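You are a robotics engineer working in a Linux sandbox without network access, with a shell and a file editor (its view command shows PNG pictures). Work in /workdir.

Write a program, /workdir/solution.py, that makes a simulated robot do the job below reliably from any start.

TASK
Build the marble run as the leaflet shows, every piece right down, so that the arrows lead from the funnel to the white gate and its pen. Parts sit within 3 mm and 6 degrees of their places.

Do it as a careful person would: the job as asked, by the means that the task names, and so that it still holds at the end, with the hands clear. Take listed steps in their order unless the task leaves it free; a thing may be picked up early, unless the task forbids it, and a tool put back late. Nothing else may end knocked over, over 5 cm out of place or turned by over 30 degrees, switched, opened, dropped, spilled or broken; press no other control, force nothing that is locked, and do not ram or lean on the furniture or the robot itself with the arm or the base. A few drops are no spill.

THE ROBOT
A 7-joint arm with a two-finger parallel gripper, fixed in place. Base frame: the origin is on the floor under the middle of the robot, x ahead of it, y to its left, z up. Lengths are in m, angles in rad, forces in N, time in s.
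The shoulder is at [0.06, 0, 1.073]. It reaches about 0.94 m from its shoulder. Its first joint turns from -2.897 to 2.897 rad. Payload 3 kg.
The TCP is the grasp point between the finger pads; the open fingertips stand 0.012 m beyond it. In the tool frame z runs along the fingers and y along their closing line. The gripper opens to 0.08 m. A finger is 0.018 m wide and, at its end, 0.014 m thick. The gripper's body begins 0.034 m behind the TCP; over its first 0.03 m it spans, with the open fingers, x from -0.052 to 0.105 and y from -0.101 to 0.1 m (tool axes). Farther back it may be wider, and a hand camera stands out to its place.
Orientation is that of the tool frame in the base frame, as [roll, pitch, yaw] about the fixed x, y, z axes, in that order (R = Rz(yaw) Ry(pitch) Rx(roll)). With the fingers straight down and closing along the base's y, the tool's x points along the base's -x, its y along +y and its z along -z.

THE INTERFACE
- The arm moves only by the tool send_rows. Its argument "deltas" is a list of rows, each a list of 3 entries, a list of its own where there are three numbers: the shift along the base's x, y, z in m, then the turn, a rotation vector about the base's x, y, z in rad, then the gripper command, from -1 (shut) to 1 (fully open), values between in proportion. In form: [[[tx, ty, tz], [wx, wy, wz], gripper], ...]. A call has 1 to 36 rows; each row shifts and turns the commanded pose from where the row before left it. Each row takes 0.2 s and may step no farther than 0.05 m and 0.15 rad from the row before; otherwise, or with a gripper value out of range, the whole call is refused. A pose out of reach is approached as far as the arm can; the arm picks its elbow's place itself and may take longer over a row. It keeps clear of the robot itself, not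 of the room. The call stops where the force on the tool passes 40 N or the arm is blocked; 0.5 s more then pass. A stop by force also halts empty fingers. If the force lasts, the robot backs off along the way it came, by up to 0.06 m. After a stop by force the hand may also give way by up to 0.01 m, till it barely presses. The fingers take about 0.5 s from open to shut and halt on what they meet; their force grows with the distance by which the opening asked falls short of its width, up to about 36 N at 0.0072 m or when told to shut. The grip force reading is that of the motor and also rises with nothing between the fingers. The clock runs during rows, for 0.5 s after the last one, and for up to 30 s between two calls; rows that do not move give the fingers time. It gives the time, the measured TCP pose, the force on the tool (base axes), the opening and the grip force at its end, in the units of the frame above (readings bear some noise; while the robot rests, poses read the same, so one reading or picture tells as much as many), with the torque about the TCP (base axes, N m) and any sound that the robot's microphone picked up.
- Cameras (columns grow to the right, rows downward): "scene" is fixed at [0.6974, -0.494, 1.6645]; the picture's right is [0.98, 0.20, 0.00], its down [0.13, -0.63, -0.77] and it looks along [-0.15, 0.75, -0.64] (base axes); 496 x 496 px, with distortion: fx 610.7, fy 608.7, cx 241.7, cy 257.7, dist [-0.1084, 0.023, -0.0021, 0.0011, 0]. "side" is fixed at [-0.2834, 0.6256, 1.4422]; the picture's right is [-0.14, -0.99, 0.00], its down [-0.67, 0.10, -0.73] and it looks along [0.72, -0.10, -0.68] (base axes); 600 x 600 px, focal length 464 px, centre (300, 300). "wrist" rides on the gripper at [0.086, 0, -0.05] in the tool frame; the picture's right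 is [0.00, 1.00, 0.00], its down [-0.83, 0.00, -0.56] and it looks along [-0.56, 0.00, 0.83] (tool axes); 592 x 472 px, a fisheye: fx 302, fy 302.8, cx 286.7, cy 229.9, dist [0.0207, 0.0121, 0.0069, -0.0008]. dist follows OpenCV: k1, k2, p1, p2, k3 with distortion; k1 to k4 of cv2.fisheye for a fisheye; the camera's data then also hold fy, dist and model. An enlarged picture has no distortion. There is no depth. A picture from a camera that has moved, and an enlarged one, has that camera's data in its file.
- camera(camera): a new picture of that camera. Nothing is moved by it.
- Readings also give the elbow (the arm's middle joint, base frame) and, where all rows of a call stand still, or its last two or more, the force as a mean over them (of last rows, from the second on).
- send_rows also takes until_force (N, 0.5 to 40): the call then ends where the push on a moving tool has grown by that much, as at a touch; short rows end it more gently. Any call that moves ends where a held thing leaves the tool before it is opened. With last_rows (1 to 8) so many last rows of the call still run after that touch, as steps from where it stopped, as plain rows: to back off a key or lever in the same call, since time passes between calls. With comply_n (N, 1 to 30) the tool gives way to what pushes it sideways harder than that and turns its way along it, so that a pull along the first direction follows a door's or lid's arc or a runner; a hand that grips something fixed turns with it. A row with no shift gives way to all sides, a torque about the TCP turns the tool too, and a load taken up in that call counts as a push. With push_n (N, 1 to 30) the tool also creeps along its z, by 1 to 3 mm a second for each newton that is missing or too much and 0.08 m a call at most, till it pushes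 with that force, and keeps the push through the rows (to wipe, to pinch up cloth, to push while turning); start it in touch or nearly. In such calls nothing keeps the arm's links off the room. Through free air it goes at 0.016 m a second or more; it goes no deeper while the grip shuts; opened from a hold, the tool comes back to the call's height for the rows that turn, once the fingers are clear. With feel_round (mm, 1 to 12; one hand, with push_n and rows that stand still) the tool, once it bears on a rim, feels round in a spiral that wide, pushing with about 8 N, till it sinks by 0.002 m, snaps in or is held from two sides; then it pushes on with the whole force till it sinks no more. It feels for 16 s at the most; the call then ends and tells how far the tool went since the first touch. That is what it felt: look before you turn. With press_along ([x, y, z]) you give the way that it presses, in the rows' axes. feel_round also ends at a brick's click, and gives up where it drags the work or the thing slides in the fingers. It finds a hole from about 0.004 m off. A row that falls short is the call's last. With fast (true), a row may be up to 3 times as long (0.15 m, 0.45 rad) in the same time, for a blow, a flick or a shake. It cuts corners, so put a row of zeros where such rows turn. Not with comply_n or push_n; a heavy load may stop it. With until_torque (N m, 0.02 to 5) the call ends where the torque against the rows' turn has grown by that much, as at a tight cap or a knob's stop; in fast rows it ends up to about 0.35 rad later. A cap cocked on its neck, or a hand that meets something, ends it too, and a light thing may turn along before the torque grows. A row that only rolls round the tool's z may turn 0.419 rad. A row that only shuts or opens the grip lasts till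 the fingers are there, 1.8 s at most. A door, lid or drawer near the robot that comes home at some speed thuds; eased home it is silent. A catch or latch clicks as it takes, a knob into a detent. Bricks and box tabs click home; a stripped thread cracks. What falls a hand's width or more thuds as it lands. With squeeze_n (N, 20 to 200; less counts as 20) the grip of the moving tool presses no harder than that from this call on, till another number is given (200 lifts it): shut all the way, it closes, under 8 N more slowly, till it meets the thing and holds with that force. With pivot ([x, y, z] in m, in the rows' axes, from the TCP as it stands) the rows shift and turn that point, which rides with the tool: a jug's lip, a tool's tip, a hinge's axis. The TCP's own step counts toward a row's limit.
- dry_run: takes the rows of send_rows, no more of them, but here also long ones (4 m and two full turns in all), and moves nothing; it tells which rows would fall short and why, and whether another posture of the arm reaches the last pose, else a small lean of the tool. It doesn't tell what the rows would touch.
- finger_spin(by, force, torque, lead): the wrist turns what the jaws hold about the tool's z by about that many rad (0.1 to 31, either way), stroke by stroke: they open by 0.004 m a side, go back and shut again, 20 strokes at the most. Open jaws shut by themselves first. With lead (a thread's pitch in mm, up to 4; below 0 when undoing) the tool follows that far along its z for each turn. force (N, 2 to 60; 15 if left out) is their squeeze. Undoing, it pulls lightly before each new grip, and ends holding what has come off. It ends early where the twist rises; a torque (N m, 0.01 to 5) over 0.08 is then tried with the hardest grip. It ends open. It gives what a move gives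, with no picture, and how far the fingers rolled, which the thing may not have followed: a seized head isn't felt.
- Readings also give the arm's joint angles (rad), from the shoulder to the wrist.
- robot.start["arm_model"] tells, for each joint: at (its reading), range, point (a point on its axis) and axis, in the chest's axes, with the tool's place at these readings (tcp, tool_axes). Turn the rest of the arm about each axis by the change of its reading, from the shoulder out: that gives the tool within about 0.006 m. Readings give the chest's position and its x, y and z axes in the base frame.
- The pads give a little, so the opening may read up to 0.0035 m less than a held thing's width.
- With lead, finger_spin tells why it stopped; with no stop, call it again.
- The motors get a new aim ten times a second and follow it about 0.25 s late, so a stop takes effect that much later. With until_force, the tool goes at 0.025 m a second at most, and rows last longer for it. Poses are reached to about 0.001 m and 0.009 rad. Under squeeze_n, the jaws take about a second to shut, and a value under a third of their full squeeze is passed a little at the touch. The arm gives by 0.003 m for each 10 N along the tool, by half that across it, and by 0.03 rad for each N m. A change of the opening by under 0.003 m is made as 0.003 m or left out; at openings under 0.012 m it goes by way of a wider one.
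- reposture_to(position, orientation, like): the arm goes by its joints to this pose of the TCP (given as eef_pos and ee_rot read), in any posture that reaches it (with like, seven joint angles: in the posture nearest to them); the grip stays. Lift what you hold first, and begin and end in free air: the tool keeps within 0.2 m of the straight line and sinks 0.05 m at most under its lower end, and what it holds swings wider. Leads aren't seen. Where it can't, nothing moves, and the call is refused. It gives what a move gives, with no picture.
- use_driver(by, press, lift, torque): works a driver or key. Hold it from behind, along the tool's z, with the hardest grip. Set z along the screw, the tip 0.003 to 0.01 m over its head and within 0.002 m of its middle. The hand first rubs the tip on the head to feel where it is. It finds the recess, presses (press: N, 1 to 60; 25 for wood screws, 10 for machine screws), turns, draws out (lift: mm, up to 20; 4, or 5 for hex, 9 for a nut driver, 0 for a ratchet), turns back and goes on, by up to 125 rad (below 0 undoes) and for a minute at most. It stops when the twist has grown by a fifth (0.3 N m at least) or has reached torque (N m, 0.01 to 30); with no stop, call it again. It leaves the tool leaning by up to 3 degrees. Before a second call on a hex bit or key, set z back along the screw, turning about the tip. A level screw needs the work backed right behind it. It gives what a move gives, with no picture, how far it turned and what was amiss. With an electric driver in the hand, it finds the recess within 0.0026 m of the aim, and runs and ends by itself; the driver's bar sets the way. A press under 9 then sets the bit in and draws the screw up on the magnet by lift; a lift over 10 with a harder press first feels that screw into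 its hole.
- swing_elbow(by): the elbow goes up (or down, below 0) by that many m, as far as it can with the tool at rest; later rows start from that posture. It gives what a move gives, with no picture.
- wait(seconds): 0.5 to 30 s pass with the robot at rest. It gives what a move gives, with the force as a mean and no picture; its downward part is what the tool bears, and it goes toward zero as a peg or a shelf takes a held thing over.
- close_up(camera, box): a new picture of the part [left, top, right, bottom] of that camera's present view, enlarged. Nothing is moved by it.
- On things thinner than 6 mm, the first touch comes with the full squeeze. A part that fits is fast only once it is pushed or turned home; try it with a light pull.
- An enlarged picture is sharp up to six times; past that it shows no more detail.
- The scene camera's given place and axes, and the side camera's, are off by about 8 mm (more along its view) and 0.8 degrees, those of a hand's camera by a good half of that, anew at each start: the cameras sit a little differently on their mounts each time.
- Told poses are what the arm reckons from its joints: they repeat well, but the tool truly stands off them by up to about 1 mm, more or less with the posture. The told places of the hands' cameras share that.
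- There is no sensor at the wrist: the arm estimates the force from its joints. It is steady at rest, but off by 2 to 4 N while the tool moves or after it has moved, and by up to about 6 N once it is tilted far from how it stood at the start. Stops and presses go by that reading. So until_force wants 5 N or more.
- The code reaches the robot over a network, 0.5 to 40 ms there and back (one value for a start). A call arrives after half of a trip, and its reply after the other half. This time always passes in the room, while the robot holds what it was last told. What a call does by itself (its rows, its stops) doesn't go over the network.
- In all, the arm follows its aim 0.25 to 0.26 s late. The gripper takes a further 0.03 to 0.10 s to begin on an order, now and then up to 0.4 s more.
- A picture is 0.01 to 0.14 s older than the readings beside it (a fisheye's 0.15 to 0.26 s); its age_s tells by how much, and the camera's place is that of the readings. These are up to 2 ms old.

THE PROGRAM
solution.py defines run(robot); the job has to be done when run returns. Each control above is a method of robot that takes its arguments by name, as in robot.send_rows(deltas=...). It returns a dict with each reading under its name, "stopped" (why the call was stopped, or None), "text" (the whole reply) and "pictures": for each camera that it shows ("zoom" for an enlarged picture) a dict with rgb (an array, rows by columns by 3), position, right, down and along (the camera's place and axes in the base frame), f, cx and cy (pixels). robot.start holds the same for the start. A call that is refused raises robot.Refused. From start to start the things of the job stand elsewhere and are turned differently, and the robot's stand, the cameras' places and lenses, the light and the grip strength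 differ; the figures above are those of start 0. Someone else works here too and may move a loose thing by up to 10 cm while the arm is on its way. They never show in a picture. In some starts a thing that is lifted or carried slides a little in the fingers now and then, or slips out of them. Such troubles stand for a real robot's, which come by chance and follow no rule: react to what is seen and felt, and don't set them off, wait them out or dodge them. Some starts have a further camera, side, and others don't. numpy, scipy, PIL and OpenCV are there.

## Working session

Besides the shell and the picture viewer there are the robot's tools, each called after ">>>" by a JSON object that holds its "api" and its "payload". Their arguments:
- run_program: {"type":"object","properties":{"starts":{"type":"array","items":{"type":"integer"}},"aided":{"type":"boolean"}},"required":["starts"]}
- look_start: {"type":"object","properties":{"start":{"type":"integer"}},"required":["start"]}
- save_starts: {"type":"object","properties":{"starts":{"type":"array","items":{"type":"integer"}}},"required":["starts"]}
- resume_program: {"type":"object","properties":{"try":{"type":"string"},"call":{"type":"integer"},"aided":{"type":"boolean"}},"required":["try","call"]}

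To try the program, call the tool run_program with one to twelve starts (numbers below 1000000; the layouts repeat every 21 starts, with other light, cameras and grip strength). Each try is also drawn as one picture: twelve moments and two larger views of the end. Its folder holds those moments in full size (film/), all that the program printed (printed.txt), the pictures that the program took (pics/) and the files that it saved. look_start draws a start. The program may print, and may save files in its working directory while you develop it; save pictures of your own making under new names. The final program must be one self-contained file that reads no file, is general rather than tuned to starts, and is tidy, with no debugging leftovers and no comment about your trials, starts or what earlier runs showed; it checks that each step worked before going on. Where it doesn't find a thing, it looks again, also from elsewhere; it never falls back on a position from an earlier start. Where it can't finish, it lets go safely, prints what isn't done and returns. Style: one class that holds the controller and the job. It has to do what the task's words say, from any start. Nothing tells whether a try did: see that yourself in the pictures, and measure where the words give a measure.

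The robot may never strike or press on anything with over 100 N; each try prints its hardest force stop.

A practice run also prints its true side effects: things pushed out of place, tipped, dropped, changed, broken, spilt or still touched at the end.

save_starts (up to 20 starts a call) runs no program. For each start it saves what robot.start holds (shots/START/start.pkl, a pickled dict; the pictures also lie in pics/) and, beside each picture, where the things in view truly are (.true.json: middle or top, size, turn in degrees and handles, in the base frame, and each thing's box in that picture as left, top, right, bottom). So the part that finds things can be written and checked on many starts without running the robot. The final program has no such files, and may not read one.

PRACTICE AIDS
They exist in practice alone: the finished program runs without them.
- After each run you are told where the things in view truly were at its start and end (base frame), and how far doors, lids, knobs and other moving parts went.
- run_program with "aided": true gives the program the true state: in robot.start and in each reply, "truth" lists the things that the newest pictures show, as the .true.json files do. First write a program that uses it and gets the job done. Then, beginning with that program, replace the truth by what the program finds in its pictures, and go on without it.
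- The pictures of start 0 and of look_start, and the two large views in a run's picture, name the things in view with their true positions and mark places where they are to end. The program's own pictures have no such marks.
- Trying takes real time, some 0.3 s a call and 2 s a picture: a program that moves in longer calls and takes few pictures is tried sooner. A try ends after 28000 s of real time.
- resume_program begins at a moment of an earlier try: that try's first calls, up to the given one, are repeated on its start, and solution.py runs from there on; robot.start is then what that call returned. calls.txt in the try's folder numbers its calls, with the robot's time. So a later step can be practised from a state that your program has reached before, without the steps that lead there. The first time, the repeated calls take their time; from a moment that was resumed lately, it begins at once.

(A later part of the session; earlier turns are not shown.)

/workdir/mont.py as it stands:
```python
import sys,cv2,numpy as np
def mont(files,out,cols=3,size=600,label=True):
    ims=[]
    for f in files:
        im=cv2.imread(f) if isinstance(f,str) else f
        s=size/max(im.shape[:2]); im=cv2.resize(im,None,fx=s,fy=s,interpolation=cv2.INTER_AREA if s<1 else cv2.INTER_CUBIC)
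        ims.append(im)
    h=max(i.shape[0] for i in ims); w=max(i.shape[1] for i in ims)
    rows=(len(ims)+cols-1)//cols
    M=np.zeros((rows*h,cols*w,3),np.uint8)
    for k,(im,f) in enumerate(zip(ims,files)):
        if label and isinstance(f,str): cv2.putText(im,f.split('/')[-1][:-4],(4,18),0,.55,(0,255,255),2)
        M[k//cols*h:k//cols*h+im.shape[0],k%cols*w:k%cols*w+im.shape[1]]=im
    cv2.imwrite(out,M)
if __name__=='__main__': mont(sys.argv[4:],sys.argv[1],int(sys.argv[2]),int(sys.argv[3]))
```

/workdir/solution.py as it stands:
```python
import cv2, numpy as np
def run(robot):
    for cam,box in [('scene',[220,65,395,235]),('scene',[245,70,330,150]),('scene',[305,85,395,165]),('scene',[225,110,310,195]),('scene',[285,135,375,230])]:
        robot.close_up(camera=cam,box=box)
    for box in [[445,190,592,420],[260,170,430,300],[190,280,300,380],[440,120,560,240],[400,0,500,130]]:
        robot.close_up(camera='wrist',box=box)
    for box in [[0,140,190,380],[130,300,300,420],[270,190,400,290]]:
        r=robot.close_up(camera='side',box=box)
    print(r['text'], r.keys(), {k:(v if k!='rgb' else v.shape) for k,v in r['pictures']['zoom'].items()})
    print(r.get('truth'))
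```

View /tmp/a.png

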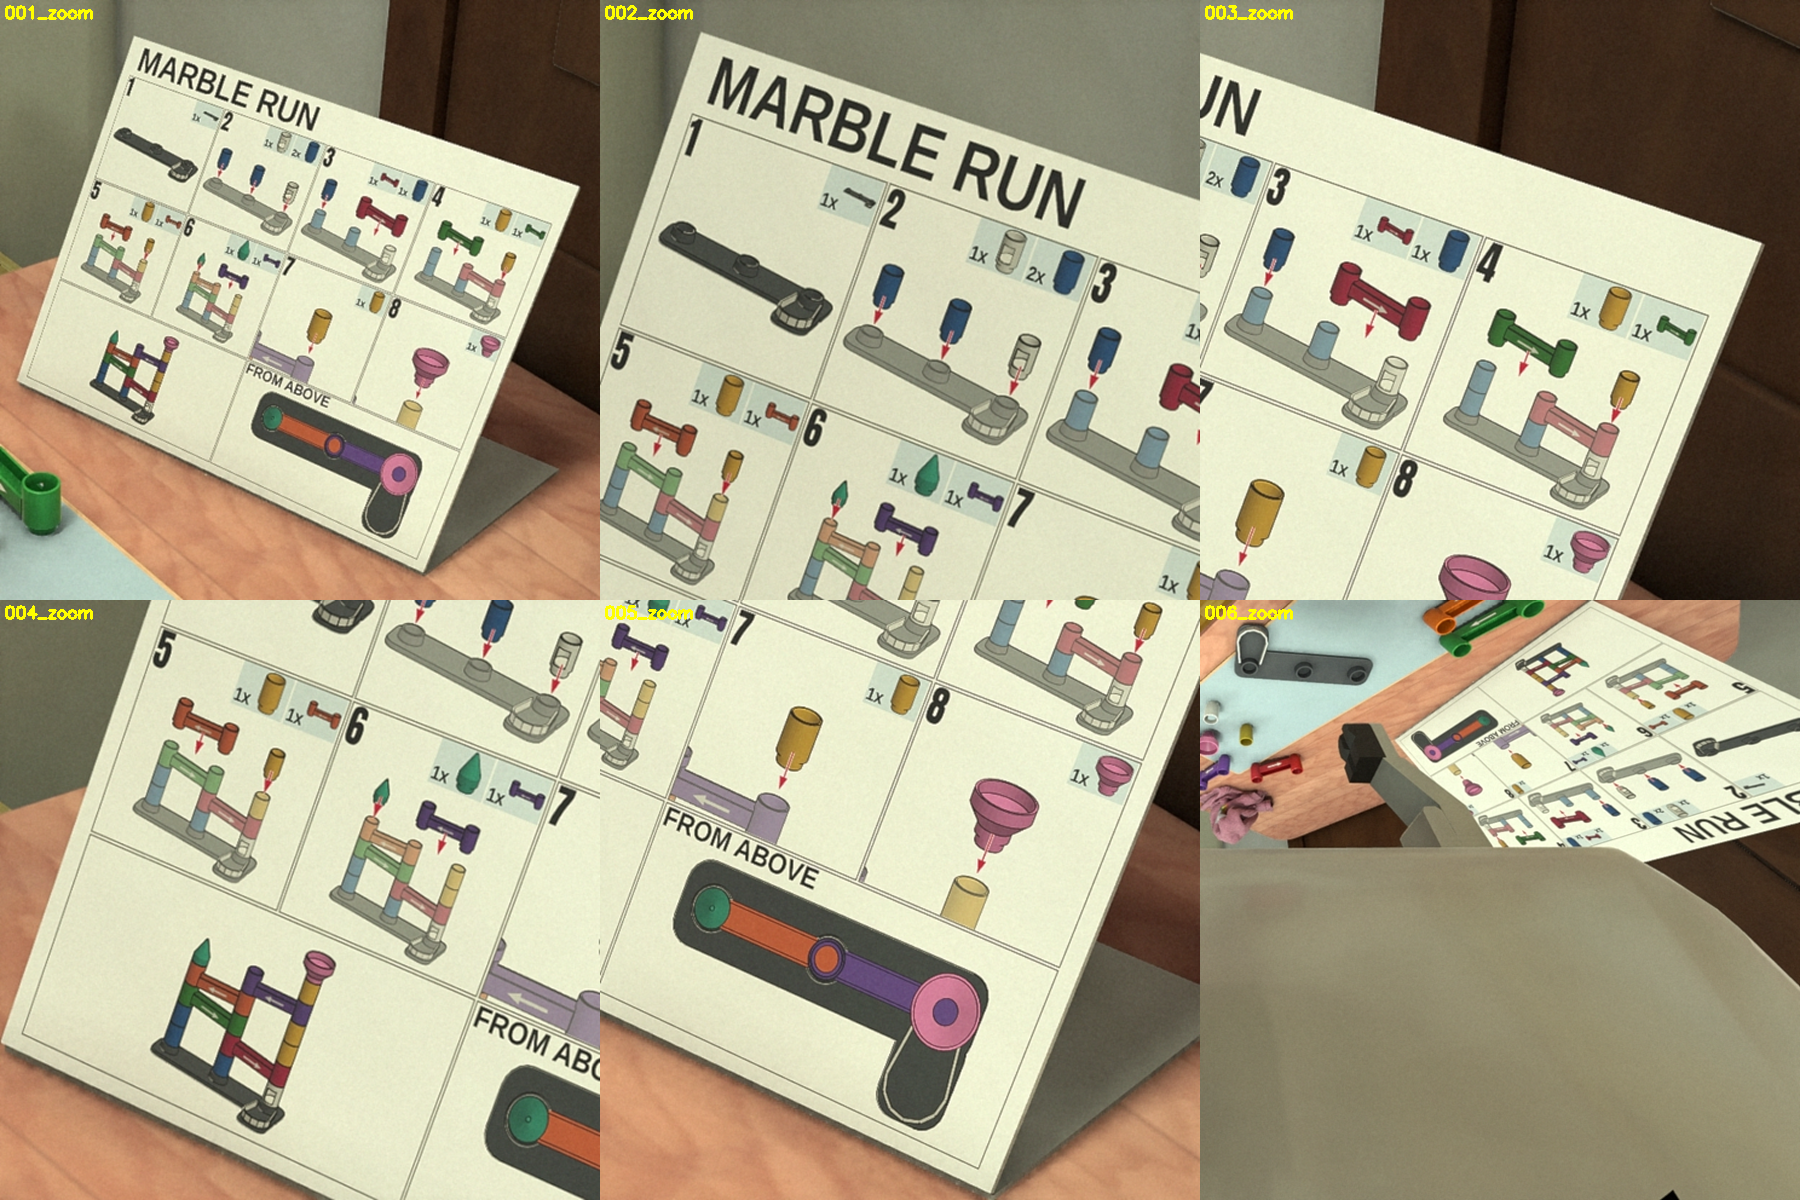

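View /tmp/b.png

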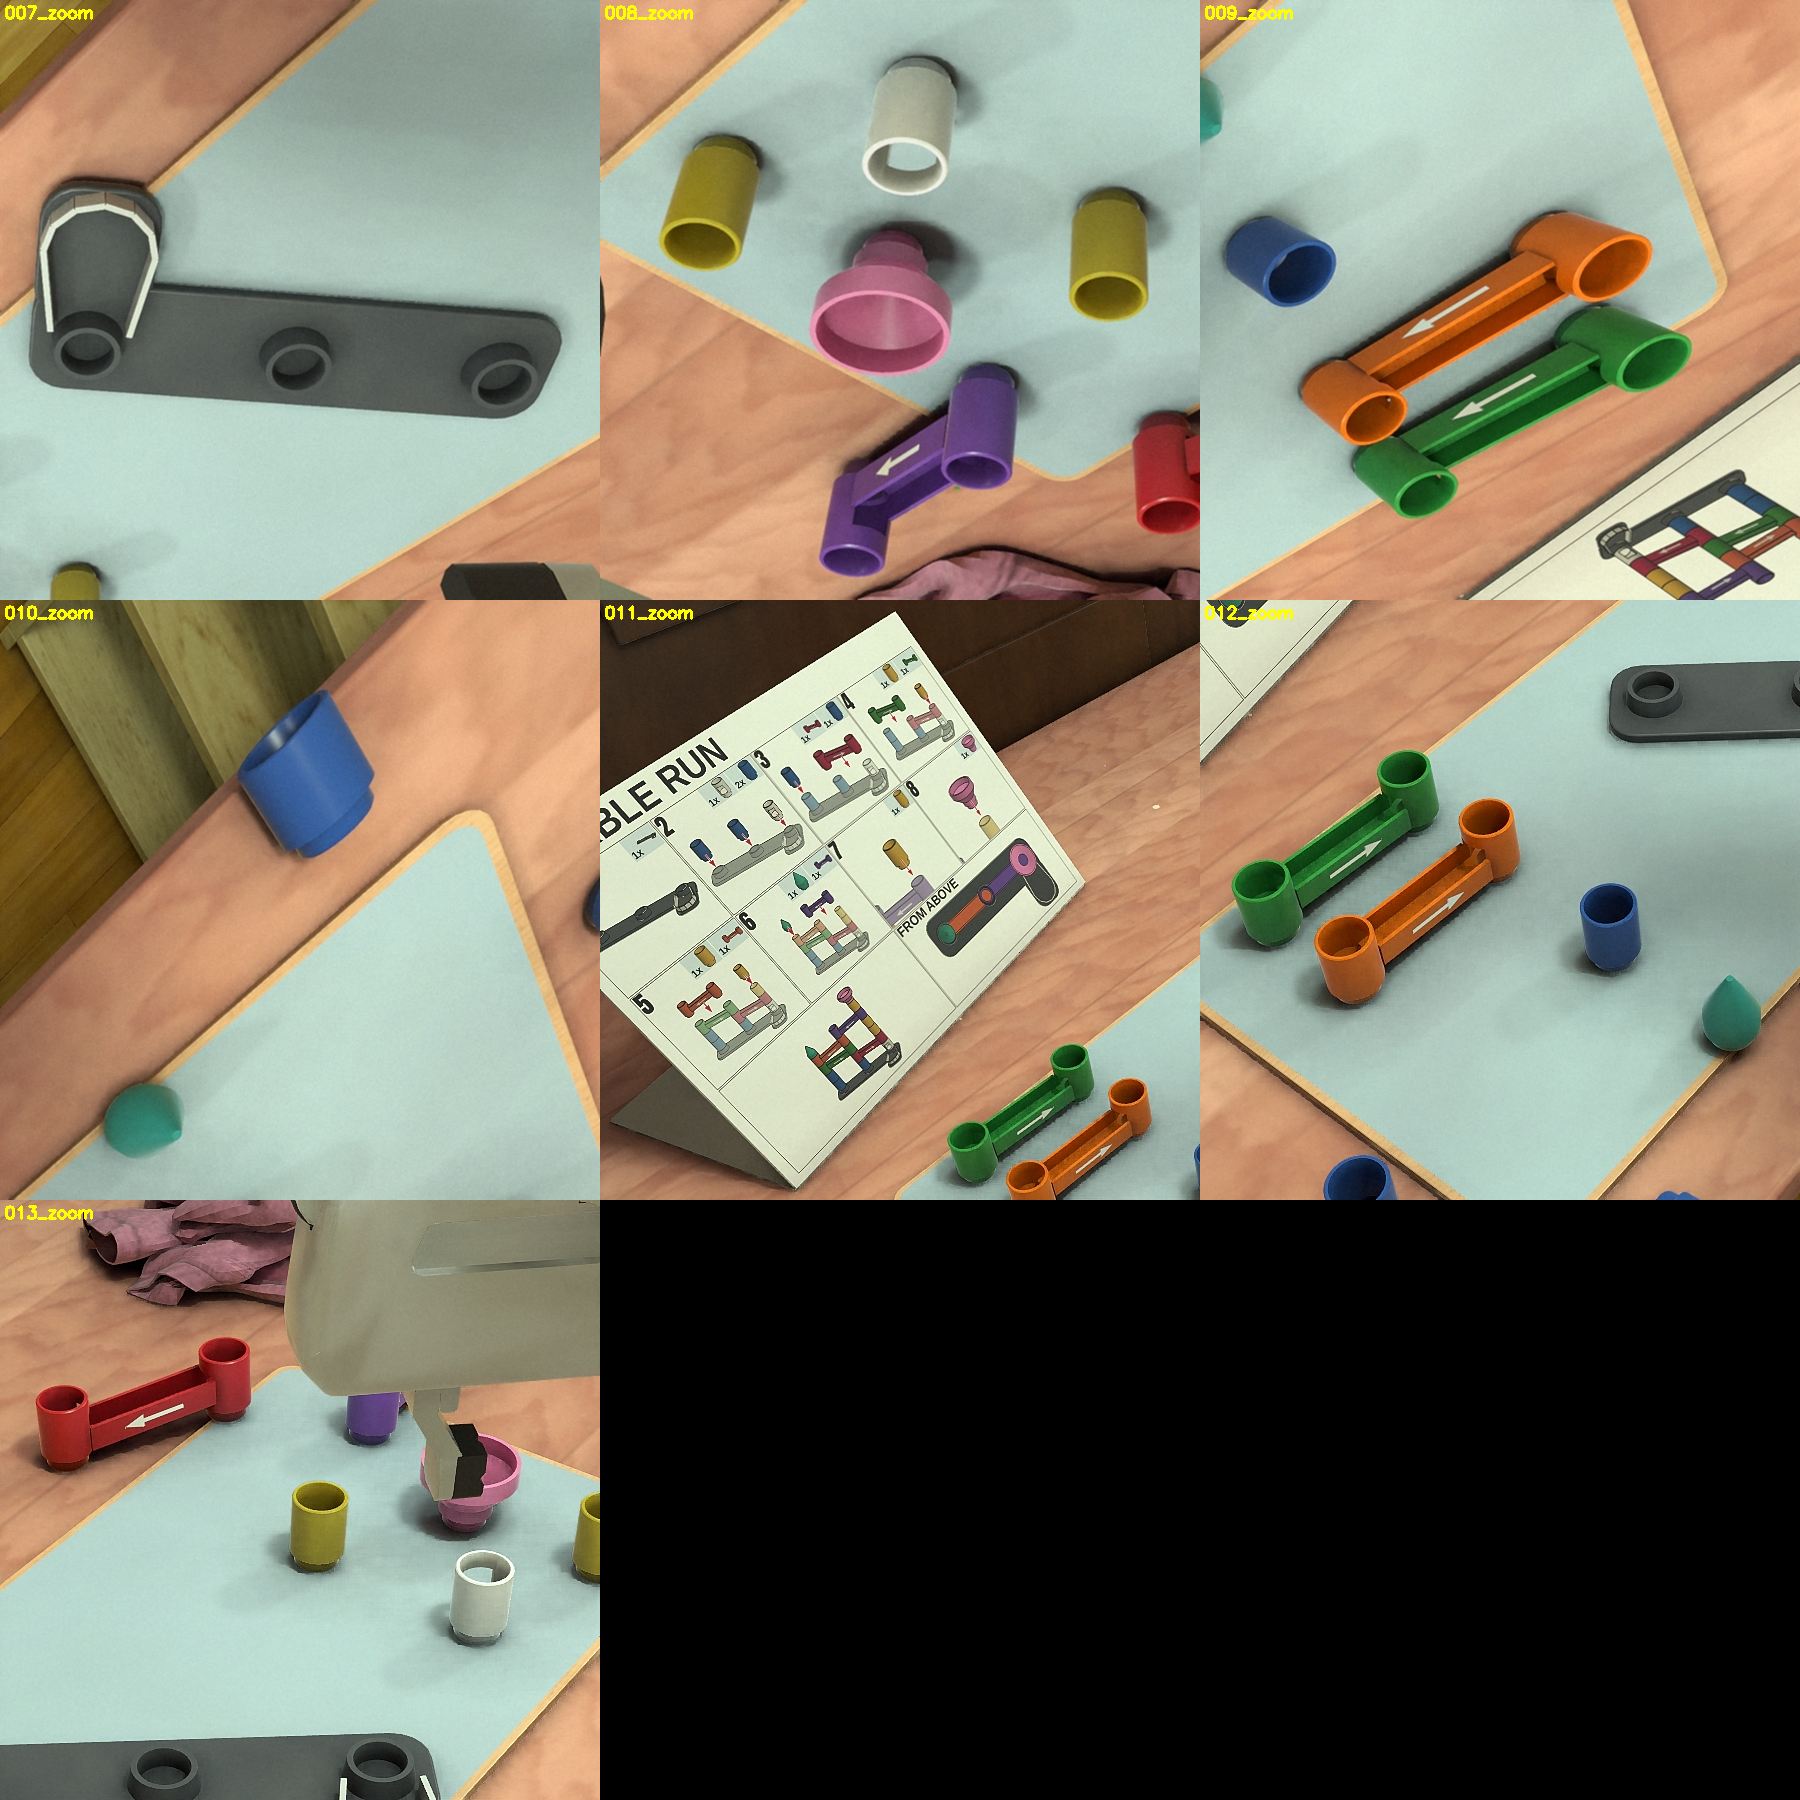

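```bash
cd /workdir && python3 -c "
import numpy as np, pickle
from scipy.spatial.transform import Rotation as Ro
np.set_printoptions(precision=3,suppress=True,linewidth=200)
for s in range(40):
  d=pickle.load(open(f'shots/{s}/start.pkl','rb'))
  R=Ro.from_euler('xyz',d['ee_rot']).as_matrix(); p=np.array(d['eef_pos']); w=d['pictures']['wrist']; sc=d['pictures']['scene']
  print(s,len(d['pictures']),R.T@(w['position']-p),R.T@w['along'],R.T@w['right'],w['f'],w['rgb'].shape[:2],w.get('model'),sc['rgb'].shape[:2],sc['f'],sc.get('model'),round(d['ee_rot'][2],2),d['chest position'][2])
"; cat runs/003_start0/pics/00[67]_zoom.json; head -c 600 runs/003_start0/printed.txt; cat runs/003_start0/calls.txt | head -5
python3 mont.py /tmp/a.png 4 450 $(for i in 1 2 3 4 5 7 10 11 15 17 18 20; do echo shots/$i/pics/000_wrist.png; done)
```

```text
0 3 [ 0.086  0.    -0.049] [-0.561  0.002  0.828] [ 0.001  1.    -0.001] 302.0 (472, 592) fisheye (496, 496) 610.7 radial -3.14 1.0729
1 3 [ 0.086 -0.    -0.05 ] [-0.562  0.     0.827] [0.001 1.    0.001] 302.0 (472, 592) fisheye (496, 496) 381.2 radial 3.14 1.073
2 3 [ 0.086  0.    -0.05 ] [-0.563  0.002  0.826] [ 0.001  1.    -0.001] 302.0 (472, 592) fisheye (496, 496) 610.7 radial 3.14 1.0728
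3 3 [ 0.086  0.    -0.05 ] [-0.563  0.     0.827] [0.001 1.    0.   ] 302.0 (472, 592) fisheye (496, 496) 606.9 radial -3.14 1.0729
4 3 [ 0.086  0.    -0.049] [-0.562 -0.     0.827] [0. 1. 0.] 302.0 (472, 592) fisheye (496, 496) 545.7 radial 3.14 1.0729
5 3 [ 0.086  0.    -0.05 ] [-0.563  0.001  0.826] [-0.001  1.    -0.002] 302.0 (472, 592) fisheye (496, 496) 375.7 radial 3.14 1.073
6 3 [ 0.086 -0.    -0.05 ] [-0.562 -0.     0.827] [0.001 1.    0.001] 302.0 (472, 592) fisheye (496, 496) 388.7 radial 3.14 1.0728
7 3 [ 0.086  0.    -0.05 ] [-0.562  0.     0.827] [0. 1. 0.] 302.0 (472, 592) fisheye (496, 496) 583.2 radial 3.14 1.0729
8 3 [ 0.086 -0.    -0.05 ] [-0.564  0.001  0.826] [0.002 1.    0.001] 302.0 (472, 592) fisheye (496, 496) 462.8 radial 3.14 1.0729
9 3 [ 0.086  0.    -0.05 ] [-0.563 -0.     0.827] [-0.001  1.    -0.   ] 302.0 (472, 592) fisheye (496, 496) 417.1 radial 3.14 1.073
10 3 [ 0.086  0.    -0.049] [-0.562 -0.002  0.827] [0.    1.    0.002] 302.0 (472, 592) fisheye (496, 496) 610.7 radial -3.14 1.0729
11 3 [ 0.085  0.    -0.05 ] [-0.562  0.     0.827] [-0.001  1.    -0.001] 302.0 (472, 592) fisheye (496, 496) 529.4 radial 3.14 1.0729
12 3 [ 0.086 -0.    -0.05 ] [-0.561 -0.     0.828] [-0.001  1.     0.   ] 302.0 (472, 592) fisheye (496, 496) 363.7 radial 3.14 1.073
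13 3 [ 0.086  0.    -0.05 ] [-0.562 -0.     0.827] [-0.001  1.    -0.001] 302.0 (472, 592) fisheye (496, 496) 360.6 radial -3.14 1.0729
14 3 [ 0.086 -0.    -0.05 ] [-0.563 -0.001  0.827] [0.    1.    0.001] 302.0 (472, 592) fisheye (496, 496) 522.1 radial -3.14 1.0728
15 3 [ 0.086  0.    -0.05 ] [-0.561 -0.001  0.828] [-0.001  1.     0.   ] 302.0 (472, 592) fisheye (496, 496) 365.8 radial -3.14 1.073
16 3 [ 0.086 -0.    -0.05 ] [-0.563  0.     0.826] [0.001 1.    0.   ] 302.0 (472, 592) fisheye (496, 496) 365.9 radial -3.14 1.0728
17 3 [ 0.086  0.    -0.05 ] [-0.563  0.001  0.827] [ 0.     1.    -0.001] 302.0 (472, 592) fisheye (496, 496) 561.0 radial 3.14 1.0731
18 3 [ 0.086 -0.    -0.05 ] [-0.562  0.001  0.827] [ 0.001  1.    -0.   ] 302.0 (472, 592) fisheye (496, 496) 370.5 radial 3.14 1.0729
19 3 [ 0.085  0.    -0.05 ] [-0.562  0.002  0.827] [ 0.     1.    -0.002] 302.0 (472, 592) fisheye (496, 496) 379.7 radial 3.14 1.0731
20 3 [ 0.085  0.    -0.05 ] [-0.562  0.001  0.827] [ 0.001  1.    -0.001] 302.0 (472, 592) fisheye (496, 496) 481.9 radial -3.14 1.0732
21 3 [ 0.086  0.    -0.05 ] [-0.563  0.001  0.826] [ 0.     1.    -0.001] 302.0 (472, 592) fisheye (496, 496) 595.2 radial 3.14 1.073
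22 3 [ 0.086 -0.    -0.05 ] [-0.563 -0.001  0.826] [-0.001  1.     0.   ] 302.0 (472, 592) fisheye (496, 496) 385.1 radial -3.14 1.0729
23 3 [ 0.085  0.    -0.05 ] [-0.563  0.     0.826] [ 0.  1. -0.] 302.0 (472, 592) fisheye (496, 496) 385.0 radial -3.14 1.0729
24 3 [ 0.086  0.    -0.05 ] [-0.563 -0.001  0.827] [0.    1.    0.002] 302.0 (472, 592) fisheye (496, 496) 400.7 radial 3.14 1.073
25 3 [ 0.086 -0.    -0.05 ] [-0.563  0.001  0.827] [ 0.002  1.    -0.   ] 302.0 (472, 592) fisheye (496, 496) 476.1 radial -3.14 1.0729
26 3 [ 0.086  0.    -0.05 ] [-0.563  0.001  0.826] [ 0.001  1.    -0.   ] 302.0 (472, 592) fisheye (496, 496) 380.4 radial 3.14 1.0731
27 3 [ 0.086  0.    -0.05 ] [-0.562  0.001  0.827] [ 0.001  1.    -0.001] 302.0 (472, 592) fisheye (496, 496) 574.6 radial 3.14 1.073
28 3 [ 0.086  0.    -0.05 ] [-0.563  0.002  0.826] [ 0.001  1.    -0.002] 302.0 (472, 592) fisheye (496, 496) 354.0 radial -3.14 1.0731
29 3 [ 0.086 -0.    -0.05 ] [-0.562 -0.002  0.827] [-0.002  1.     0.002] 302.0 (472, 592) fisheye (496, 496) 462.4 radial -3.14 1.0732
30 3 [ 0.085 -0.    -0.05 ] [-0.561 -0.     0.828] [0.001 1.    0.001] 302.0 (472, 592) fisheye (496, 496) 407.7 radial 3.14 1.0732
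31 3 [ 0.086  0.    -0.05 ] [-0.564 -0.002  0.826] [-0.001  1.     0.001] 302.0 (472, 592) fisheye (496, 496) 380.1 radial 3.14 1.0731
32 3 [ 0.086  0.    -0.05 ] [-0.563  0.001  0.826] [0.002 1.    0.   ] 302.0 (472, 592) fisheye (496, 496) 409.9 radial 3.14 1.073
33 3 [ 0.086 -0.    -0.05 ] [-0.563  0.     0.827] [-0.002  1.    -0.002] 302.0 (472, 592) fisheye (496, 496) 362.9 radial -3.14 1.0731
34 3 [ 0.086 -0.    -0.049] [-0.564  0.001  0.826] [0.001 1.    0.   ] 302.0 (472, 592) fisheye (496, 496) 357.0 radial 3.14 1.0731
35 3 [ 0.086 -0.    -0.05 ] [-0.562 -0.002  0.827] [-0.001  1.     0.002] 302.0 (472, 592) fisheye (496, 496) 394.5 radial -3.14 1.073
36 3 [ 0.086 -0.    -0.05 ] [-0.562  0.002  0.827] [ 0.001  1.    -0.002] 302.0 (472, 592) fisheye (496, 496) 408.2 radial -3.14 1.0729
37 3 [ 0.086 -0.    -0.05 ] [-0.562 -0.001  0.827] [-0.001  1.     0.   ] 302.0 (472, 592) fisheye (496, 496) 557.6 radial -3.14 1.0729
38 3 [ 0.086 -0.    -0.05 ] [-0.56  -0.001  0.828] [-0.002  1.     0.001] 302.0 (472, 592) fisheye (496, 496) 461.6 radial -3.14 1.0729
39 3 [ 0.086 -0.    -0.05 ] [-0.563  0.001  0.827] [ 0.001  1.    -0.   ] 302.0 (472, 592) fisheye (496, 496) 508.6 radial 3.14 1.0732
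{"position": [0.164, 0.4058, 1.1276], "right": [-0.0048, 1.0, 0.0005], "down": [0.8267, 0.0036, 0.5626], "along": [0.5626, 0.0032, -0.8267], "f": 253.1, "cx": 48.9, "cy": 48.9, "age_s": 0.207}{"position": [0.164, 0.4058, 1.1276], "right": [-0.0048, 1.0, 0.0005], "down": [0.8267, 0.0036, 0.5626], "along": [0.5626, 0.0032, -0.8267], "f": 970.8, "cx": 87.4, "cy": 277.4, "age_s": 0.217}4.62 times; it has an f, cx and cy of its own dict_keys(['stopped', 'text', '4.62 times; it has an f, cx and cy of its own', 'truth', 'pictures']) {'position': array([-0.2834,  0.6256,  1.4422]), 'right': array([-0.1407, -0.9901,  0.    ]), 'down': array([-0.6743,  0.0958, -0.7322]), 'along': array([ 0.7249, -0.103 , -0.6811]), 'f': 2143.3, 'cx': 138.5, 'cy': 576.9, 'age_s': 0.05, 'rgb': (600, 600, 3)}
[{'name': 'marble run base', 'centre': [0.437, 0.512, 0.755], 'size': [0.263, 0.118, 0.019], 'yaw': -96.0, 'tilt': 0, 'foot_top_z': [0.746, 0.765]}, {'name': 'blue marble tube', 'centre': [0.1061 0.0 s close_up
2 0.0 s close_up
3 0.1 s close_up
4 0.1 s close_up
5 0.1 s close_up
```

View /tmp/a.png

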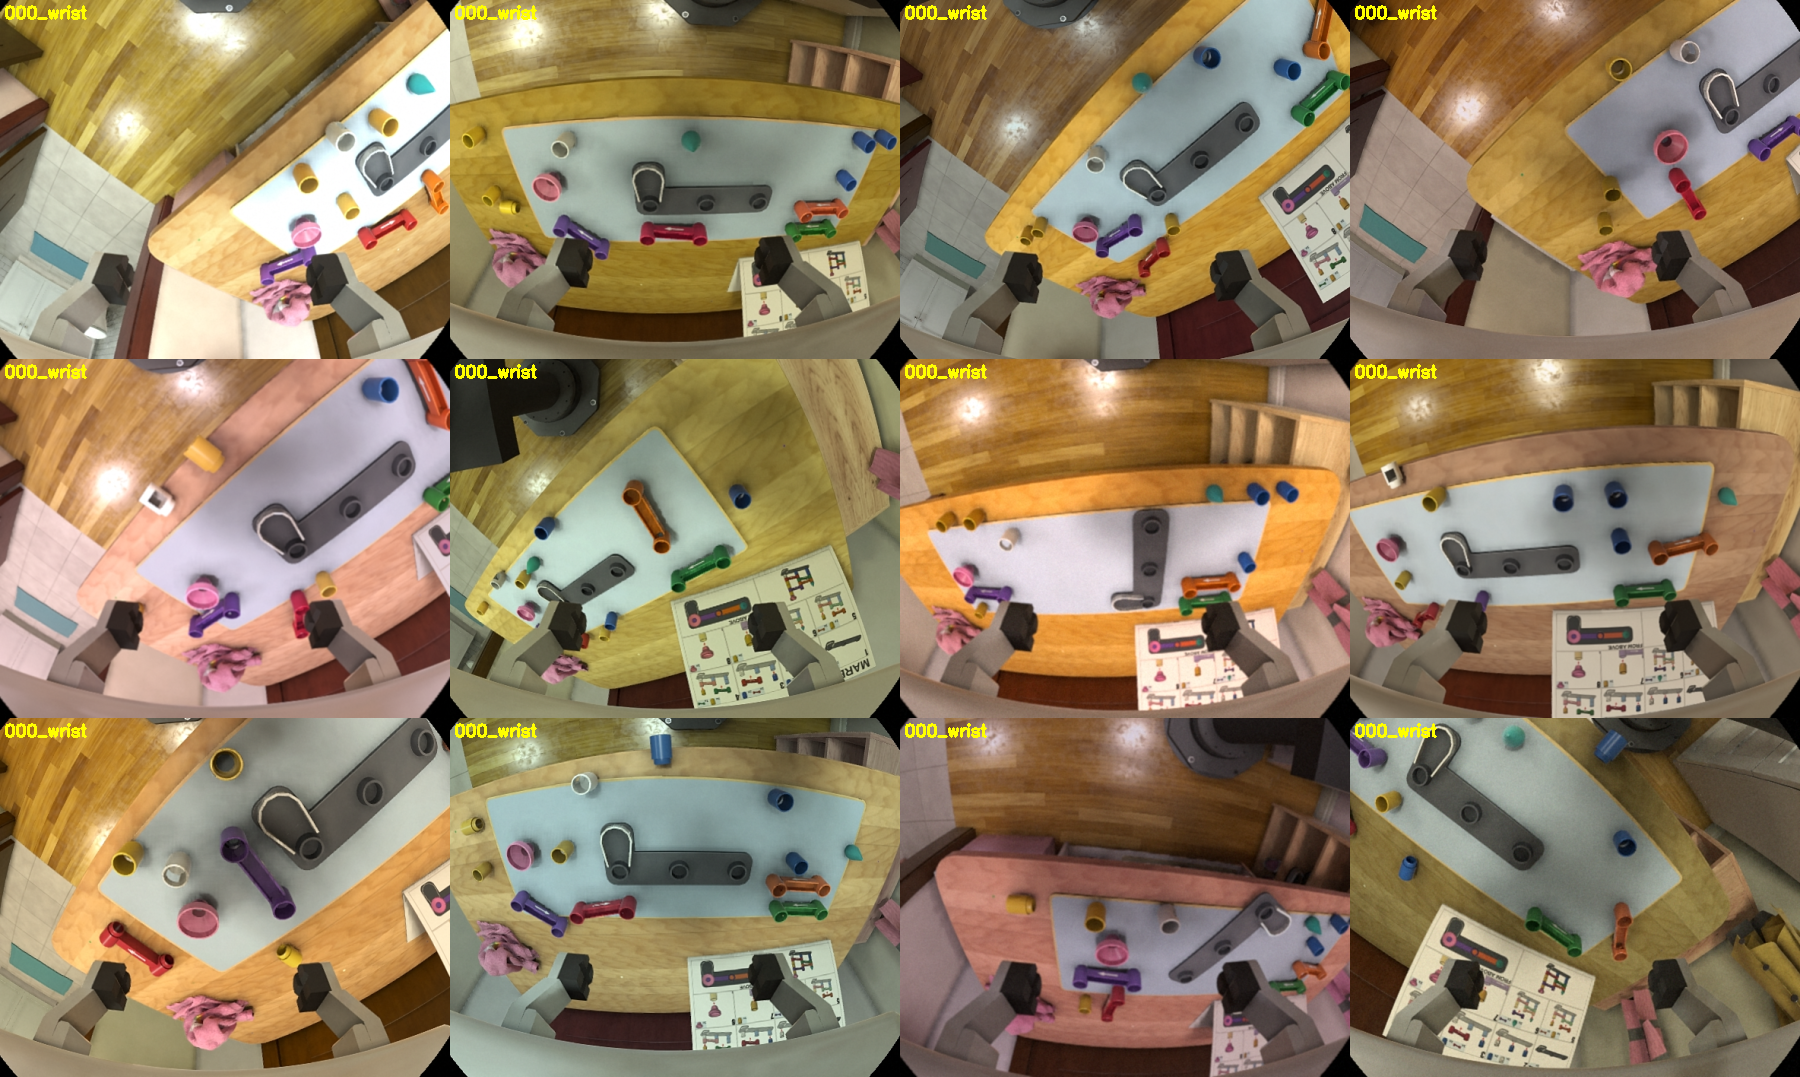

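```bash
cd /workdir && mkdir -p exp && cat > exp/lib.py <<'E'
import cv2, numpy as np, pickle, time
from scipy.spatial.transform import Rotation as Ro
np.set_printoptions(precision=4,suppress=True,linewidth=200)
def Rz(a): return Ro.from_rotvec([0,0,a]).as_matrix()
def Ry(a): return Ro.from_rotvec([0,a,0]).as_matrix()
def Rx(a): return Ro.from_rotvec([a,0,0]).as_matrix()
DOWN=np.diag([-1.,1,-1])
def down(yaw,tilt=0): return Rz(yaw)@DOWN@Ry(tilt)
def proj(pic,P):
    P=np.atleast_2d(P)-pic['position']; x,y,z=P@pic['right'],P@pic['down'],P@pic['along']
    if pic.get('model')=='fisheye':
        r=np.hypot(x,y)+1e-12; t=np.arctan2(r,z); k=pic['dist']; td=t*(1+k[0]*t**2+k[1]*t**4+k[2]*t**6+k[3]*t**8); a,b=td*x/r,td*y/r
    else:
        a,b=x/z,y/z
        if pic.get('model')=='radial':
            k=pic['dist']; r2=a*a+b*b; g=1+k[0]*r2+k[1]*r2**2+k[4]*r2**3
            a,b=a*g+2*k[2]*a*b+k[3]*(r2+2*a*a),b*g+k[2]*(r2+2*b*b)+2*k[3]*a*b
    return np.c_[pic['f']*a+pic['cx'],pic.get('fy',pic['f'])*b+pic['cy']]
class Bot:
    def __init__(s,robot):
        s.r=robot; s.last=robot.start; s.g=1; s.sync(); s.cams=dict(robot.start['pictures']); s.log=[]
        s.truth=robot.start.get('truth')
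    def sync(s): s.p=np.array(s.last['eef_pos']); s.R=Ro.from_euler('xyz',s.last['ee_rot']).as_matrix()
    def go(s,p=None,R=None,g=None,step=.04,hold=0,**k):
        p=s.p if p is None else np.array(p); R=s.R if R is None else R
        if g is not None: s.g=g
        w=Ro.from_matrix(R@s.R.T).as_rotvec(); d=p-s.p
        n=int(max(1,np.ceil(np.linalg.norm(d)/step),np.ceil(np.linalg.norm(w)/.13)))
        rows=[[(d/n).tolist(),(w/n).tolist(),s.g]]*n+[[[0,0,0],[0,0,0],s.g]]*hold
        for i in range(0,len(rows),36):
            s.last=s.r.send_rows(deltas=rows[i:i+36],**k)
        s.sync(); l=s.last
        print('go',p,'err mm',np.round((s.p-p)*1e3,1),'rot',np.round(Ro.from_matrix(s.R@R.T).as_rotvec(),3),'F',l['contact_force'],'w',l['gripper_width'],l['gripper_force'],l['stopped'],list(l.get('pictures',{})))
        return l
    def pic(s,cam='wrist',tag=''):
        r=s.r.camera(camera=cam); s.cams[cam]=r['pictures'][cam]; s.log.append((tag,cam,r['pictures'][cam],{k:v for k,v in s.last.items() if k!='pictures'},r.get('truth'))); return r
    def zoom(s,cam,P,rad,tag=''):
        c=dict(s.cams[cam])
        if cam=='wrist':
            c['position']=s.p+s.R@[.0857,0,-.0497]; c['right']=s.R@[0,1,0.]; c['along']=s.R@[-.5624,0,.8269]; c['down']=s.R@[-.8269,0,-.5624]
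        u=proj(c,P)[0]; h=rad*c['f']/np.linalg.norm(np.array(P)-c['position']); H,W=c['rgb'].shape[:2]
        box=[int(max(0,u[0]-h)),int(max(0,u[1]-h)),int(min(W,u[0]+h)),int(min(H,u[1]+h))]
        r=s.r.close_up(camera=cam,box=box); z=r['pictures']['zoom']; z['box']=box
        s.log.append((tag,cam,z,{k:v for k,v in s.last.items() if k!='pictures'},r.get('truth'))); return r
    def find(s,name,i=0): return [t for t in s.truth if name in t['name']][i]
    def save(s): pickle.dump(s.log,open('log.pkl','wb'))
E
cat > exp/e1.py <<'E'
def run(robot):
    b=Bot(robot)
    cam=b.cams['scene']['position']
    P=np.array([.55,.1,1.45])
    v=cam-P; a=np.arctan2(v[1],v[0])
    b.go([.45,.3,1.3],down(0))
    b.go(P+[0,0,.1],down(a+np.pi/2))
    print(b.last['text'])
    b.pic('scene')
    P=np.array([.55,.15,1.12])
    # tool y along the line of sight
    v=(P-cam)/np.linalg.norm(P-cam); x=np.cross(v,[0,0,-1.]); x/=np.linalg.norm(x); R=np.c_[x,v,np.cross(x,v)]
    b.go(P,R); b.zoom('scene',P-R[:,2]*.08,.15,'gy'); b.zoom('scene',P-R[:,2]*.02,.05,'gy')
    R=R@Rz(np.pi/2)
    b.go(P,R); b.zoom('scene',P-R[:,2]*.08,.15,'gx'); b.zoom('scene',P-R[:,2]*.02,.06,'gx')
    b.go([.5,.3,1.0],down(0))
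    b.zoom('wrist',b.p+b.R@[0,.04,0],.025,'finger')
    b.go(g=-.25,hold=2)
    b.zoom('wrist',b.p,.035,'finger')
    b.go(g=1,hold=2)
    for name,views in [('gate',[0,1.5,-1.5]),('funnel',[0,1.5]),('spire',[0,1.5]),('orange',[.8,2.3]),('yellow',[0,1.5])]:
        t=b.find(name); c=np.array(t['centre'])
        for yaw in views:
          for back,up,tilt in [(0,.11,.5),(.08,.09,0)]:
            R=down(yaw,tilt); 
            campos=c+[0,0,up+.05]-Rz(yaw)@[back*2,0,0]
            b.go(campos-R@[.0857,0,-.0497],R)
            try: b.zoom('wrist',c,.035 if name!='orange' else .08,name)
            except robot.Refused as e: print(e)
    b.save()
E
cat exp/lib.py exp/e1.py > solution.py
```

```text
(no output)
```

>>> {"api": "run_program", "payload": {"starts": [0], "aided": true}}

```text
start 0: the program ran to its end; ended at 74 s after 58 calls; force stops 0; side effects: none; picture: runs/004_start0/film.png
truly, at the start (base frame, m): marble run base middle [0.437, 0.512, 0.755], turned -96.0 degrees; blue marble tube middle [0.106, 0.622, 0.755], turned 132.0 degrees; blue marble tube middle [0.281, 0.649, 0.767], turned -115.0 degrees; white marble gate middle [0.564, 0.329, 0.767], turned 92.0 degrees; blue marble tube middle [0.137, 0.772, 0.762], turned -143.0 degrees; red marble chute middle [0.775, 0.474, 0.765], turned 107.0 degrees; green marble chute middle [0.361, 0.795, 0.767], turned -44.0 degrees; yellow marble tube middle [0.616, 0.16, 0.762], turned -63.0 degrees; orange marble chute middle [0.316, 0.749, 0.767], turned -44.0 degrees; yellow marble tube middle [0.606, 0.25, 0.767], turned 69.0 degrees; purple marble chute middle [0.794, 0.312, 0.765], turned -37.0 degrees; teal marble spire middle [0.221, 0.592, 0.769], turned -33.0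 degrees; yellow marble tube middle [0.638, 0.399, 0.767], turned -37.0 degrees; pink marble funnel middle [0.662, 0.31, 0.766], turned -44.0 degrees; blue work board middle [0.474, 0.536, 0.743], turned -44.0 degrees
truly, at the end (base frame, m): marble run base middle [0.437, 0.512, 0.755], turned -96.0 degrees; blue marble tube middle [0.106, 0.622, 0.755], turned 132.0 degrees; blue marble tube middle [0.281, 0.649, 0.767], turned -115.0 degrees; white marble gate middle [0.564, 0.329, 0.767], turned 92.0 degrees; blue marble tube middle [0.137, 0.772, 0.762], turned -143.0 degrees; red marble chute middle [0.775, 0.474, 0.765], turned 107.0 degrees; green marble chute middle [0.361, 0.795, 0.767], turned -44.0 degrees; yellow marble tube middle [0.616, 0.16, 0.762], turned -63.0 degrees; orange marble chute middle [0.316, 0.749, 0.767], turned -44.0 degrees; yellow marble tube middle [0.669, 0.258, 0.767], turned 69.0 degrees; purple marble chute middle [0.794, 0.312, 0.765], turned -37.0 degrees; teal marble spire middle [0.221, 0.592, 0.769], turned -33.0 degrees; yellow marble tube middle [0.638, 0.399, 0.767], turned -37.0 degrees; pink marble funnel middle [0.662, 0.31, 0.766], turned -44.0 degrees
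 0.0 None []
go [0.4897 0.329  0.8573] err mm [ 1.  -0.2 -0.1] rot [ 0.006  0.002 -0.002] F [-0.8, -1.1, 0.6] w 0.0796 0.1 None []
go [0.5676 0.3803 0.8423] err mm [-1.8  1.1  0.4] rot [-0.001 -0.001 -0.002] F [-1.0, -1.9, -0.2] w 0.0796 0.1 None []
go [0.5587 0.2549 0.8573] err mm [ 0.1  1.2 -0.9] rot [ 0.004 -0.004 -0.   ] F [-0.4, -0.9, -0.1] w 0.0796 0.1 None []
go [0.5676 0.2777 0.8423] err mm [ 0.6 -0.6  1. ] rot [-0.001 -0.001 -0.005] F [0.6, -0.3, 0.6] w 0.0796 0.1 None []
go [0.5587 0.4031 0.8573] err mm [ 0.3 -0.3  0.1] rot [-0.005  0.005 -0.003] F [-0.7, -0.7, 1.0] w 0.0796 0.1 None []
go [0.7134 0.31   0.8413] err mm [-13.    7.1   1. ] rot [-0.021 -0.021 -0.098] F [1.1, -0.9, 0.2] w 0.0796 0.1 None []
go [0.5877 0.31   0.8563] err mm [ 0.6 -0.9  0.7] rot [ 0.007 -0.003 -0.004] F [-1.0, -1.3, 0.0] w 0.0796 0.1 None []
go [0.6656 0.3613 0.8413] err mm [-0.7  0.1  0.2] rot [-0.003 -0.005  0.005] F [-2.3, -2.0, 0.6] w 0.0796 0.1 None []
go [0.6567 0.2359 0.8563] err mm [ 0.2  0.9 -0.9] rot [ 0.002  0.001 -0.001] F [-0.7, -0.4, 0.7] w 0.0796 0.1 None []
go [0.2724 0.592  0.8443] err mm [-0.5 -0.1  0.1] rot [-0.001 -0.004  0.002] F [0.2, -1.6, -0.1] w 0.0796 0.1 None []
go [0.1467 0.592  0.8593] err mm [ 1.  -0.1 -1.4] rot [ 0.006  0.009 -0.   ] F [-0.8, -1.0, 0.2] w 0.0796 0.1 None []
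go [0.2246 0.6433 0.8443] err mm [-0.8  0.4  1.7] rot [ 0.011 -0.006 -0.004] F [-1.9, -2.2, 0.0] w 0.0796 0.2 None []
go [0.2157 0.5179 0.8593] err mm [ 0.3 -0.7  0.5] rot [-0.002 -0.003  0.001] F [-0.6, -0.5, 1.1] w 0.0796 0.0 None []
go [0.3518 0.7859 0.8423] err mm [-47.  -91.1   5. ] rot [ 0.159 -0.065  0.229] F [-0.4, -1.1, 0.2] w 0.0796 0.2 None []
go [0.2642 0.6957 0.8573] err mm [0.7 0.1 1.3] rot [-0.002 -0.003  0.003] F [-0.5, -0.7, 0.4] w 0.0796 0.1 None []
go [0.2818 0.7873 0.8423] err mm [-10.  -52.8   7.4] rot [ 0.31  -0.004 -0.819] F [-1.2, -1.5, -0.9] w 0.0796 0.1 None []
go [0.3655 0.6936 0.8573] err mm [-0.6  0.8  1.2] rot [ 0.    -0.005  0.001] F [-0.9, -0.2, -1.2] w 0.0796 0.2 None []
go [0.6674 0.16   0.8373] err mm [ 0.1 -1.2 -0.4] rot [ 0.003 -0.004 -0.006] F [-0.2, -0.6, -0.5] w 0.0796 0.1 None []
go [0.5417 0.16   0.8523] err mm [ 1.1 -0.2 -0.9] rot [-0.007  0.002  0.005] F [0.0, -0.6, -0.2] w 0.0796 0.1 None []
go [0.6196 0.2113 0.8373] err mm [-0.7  1.4  0.4] rot [ 0.001 -0.002 -0.001] F [-2.2, -1.7, 1.5] w 0.0796 0.1 None []
go [0.6107 0.0859 0.8523] err mm [-0.4 -0.8  0.1] rot [-0.004  0.002 -0.002] F [-1.3, -1.6, 0.1] w 0.0796 0.0 None []
```

```bash
cd /workdir && head -24 runs/004_start0/printed.txt | cut -c1-200; ls runs/004_start0; python3 mont.py /tmp/a.png 3 600 $(ls runs/004_start0/pics/*zoom*.png | head -6);python3 mont.py /tmp/b.png 5 380 $(ls runs/004_start0/pics/*zoom*.png | tail -20)
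```

```text
go [0.45 0.3  1.3 ] err mm [ 0.8 -0.8  0.5] rot [-0.001 -0.     0.006] F [-0.6, -0.7, -1.4] w 0.08 0.1 None []
go [0.55 0.1  1.55] err mm [-33.8  66.7 -84.6] rot [ 0.002  0.    -0.087] F [-0.6, -0.4, 0.7] w 0.08 0.0 None []
clock: 4.3
eef_pos: [0.5162, 0.1667, 1.4654]
ee_rot: [3.14, 0.0, -2.985]
contact_force: [-0.6, -0.4, 0.7]
torque: [0.03, 0.02, 0.0]
gripper_width: 0.08
gripper_force: 0.0
joint angles: [0.574, 0.326, -0.44, 0.501, 0.192, 2.334, 0.131]
elbow: [0.224, 0.0641, 1.348]
out of reach, approached as far as the arm can: row 7 (row 7: the arm is stretched; short by 0.038 m and 0.017 rad)
joints allow a turn about the tool's z of: [1.92, -3.84]
chest position: [-0.0002, -0.0001, 1.0729]
chest axes: [[1.0, 0.0, 0.0001], [0.0, 1.0, -0.0001], [-0.0001, 0.0001, 1.0]]
go [0.55 0.15 1.12] err mm [ 0.3  0.1 -0.2] rot [-0.002 -0.003  0.002] F [-2.4, -1.3, 0.8] w 0.08 0.1 None []
go [0.55 0.15 1.12] err mm [ 0.4 -0.3 -0.4] rot [0.    0.001 0.004] F [-3.0, -2.9, 1.7] w 0.08 0.2 None []
go [0.5 0.3 1. ] err mm [-0.1  0.8 -0.2] rot [0.    0.007 0.006] F [-0.4, -0.4, -0.8] w 0.08 0.0 None []
go [0.4999 0.3008 0.9998] err mm [ 0.  -0.8 -0.1] rot [-0.    -0.    -0.002] F [-0.9, -0.8, -0.9] w 0.03 0.0 None []
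go [0.4999 0.3    0.9997] err mm [0. 0. 0.] rot [0. 0. 0.] F [-0.9, -0.9, -0.8] w 0.0796 0.2 None []
go [0.6154 0.329  0.8423] err mm [ 0.2 -0.3  0.3] rot [-0.003 -0.003  0.002] F [0.7, -2.8, 0.3] w 0.0796 0.0 None []
go [0.4897 0.329  0.8573] err mm [ 1.  -0.2 -0.1] rot [ 0.006  0.002 -0.002] F [-0.8, -1.1, 0.6] w 0.0796 0.1 None []
go [0.5676 0.3803 0.8423] err mm [-1.8  1.1  0.4] rot [-0.001 -0.001 -0.002] F [-1.0, -1.9, -0.2] w 0.0796 0.1 None []
go [0.5587 0.2549 0.8573] err mm [ 0.1  1.2 -0.9] rot [ 0.004 -0.004 -0.   ] F [-0.4, -0.9, -0.1] w 0.0796 0.1 None []
calls.txt
film
film.png
log.pkl
pics
printed.txt
solution.py
```

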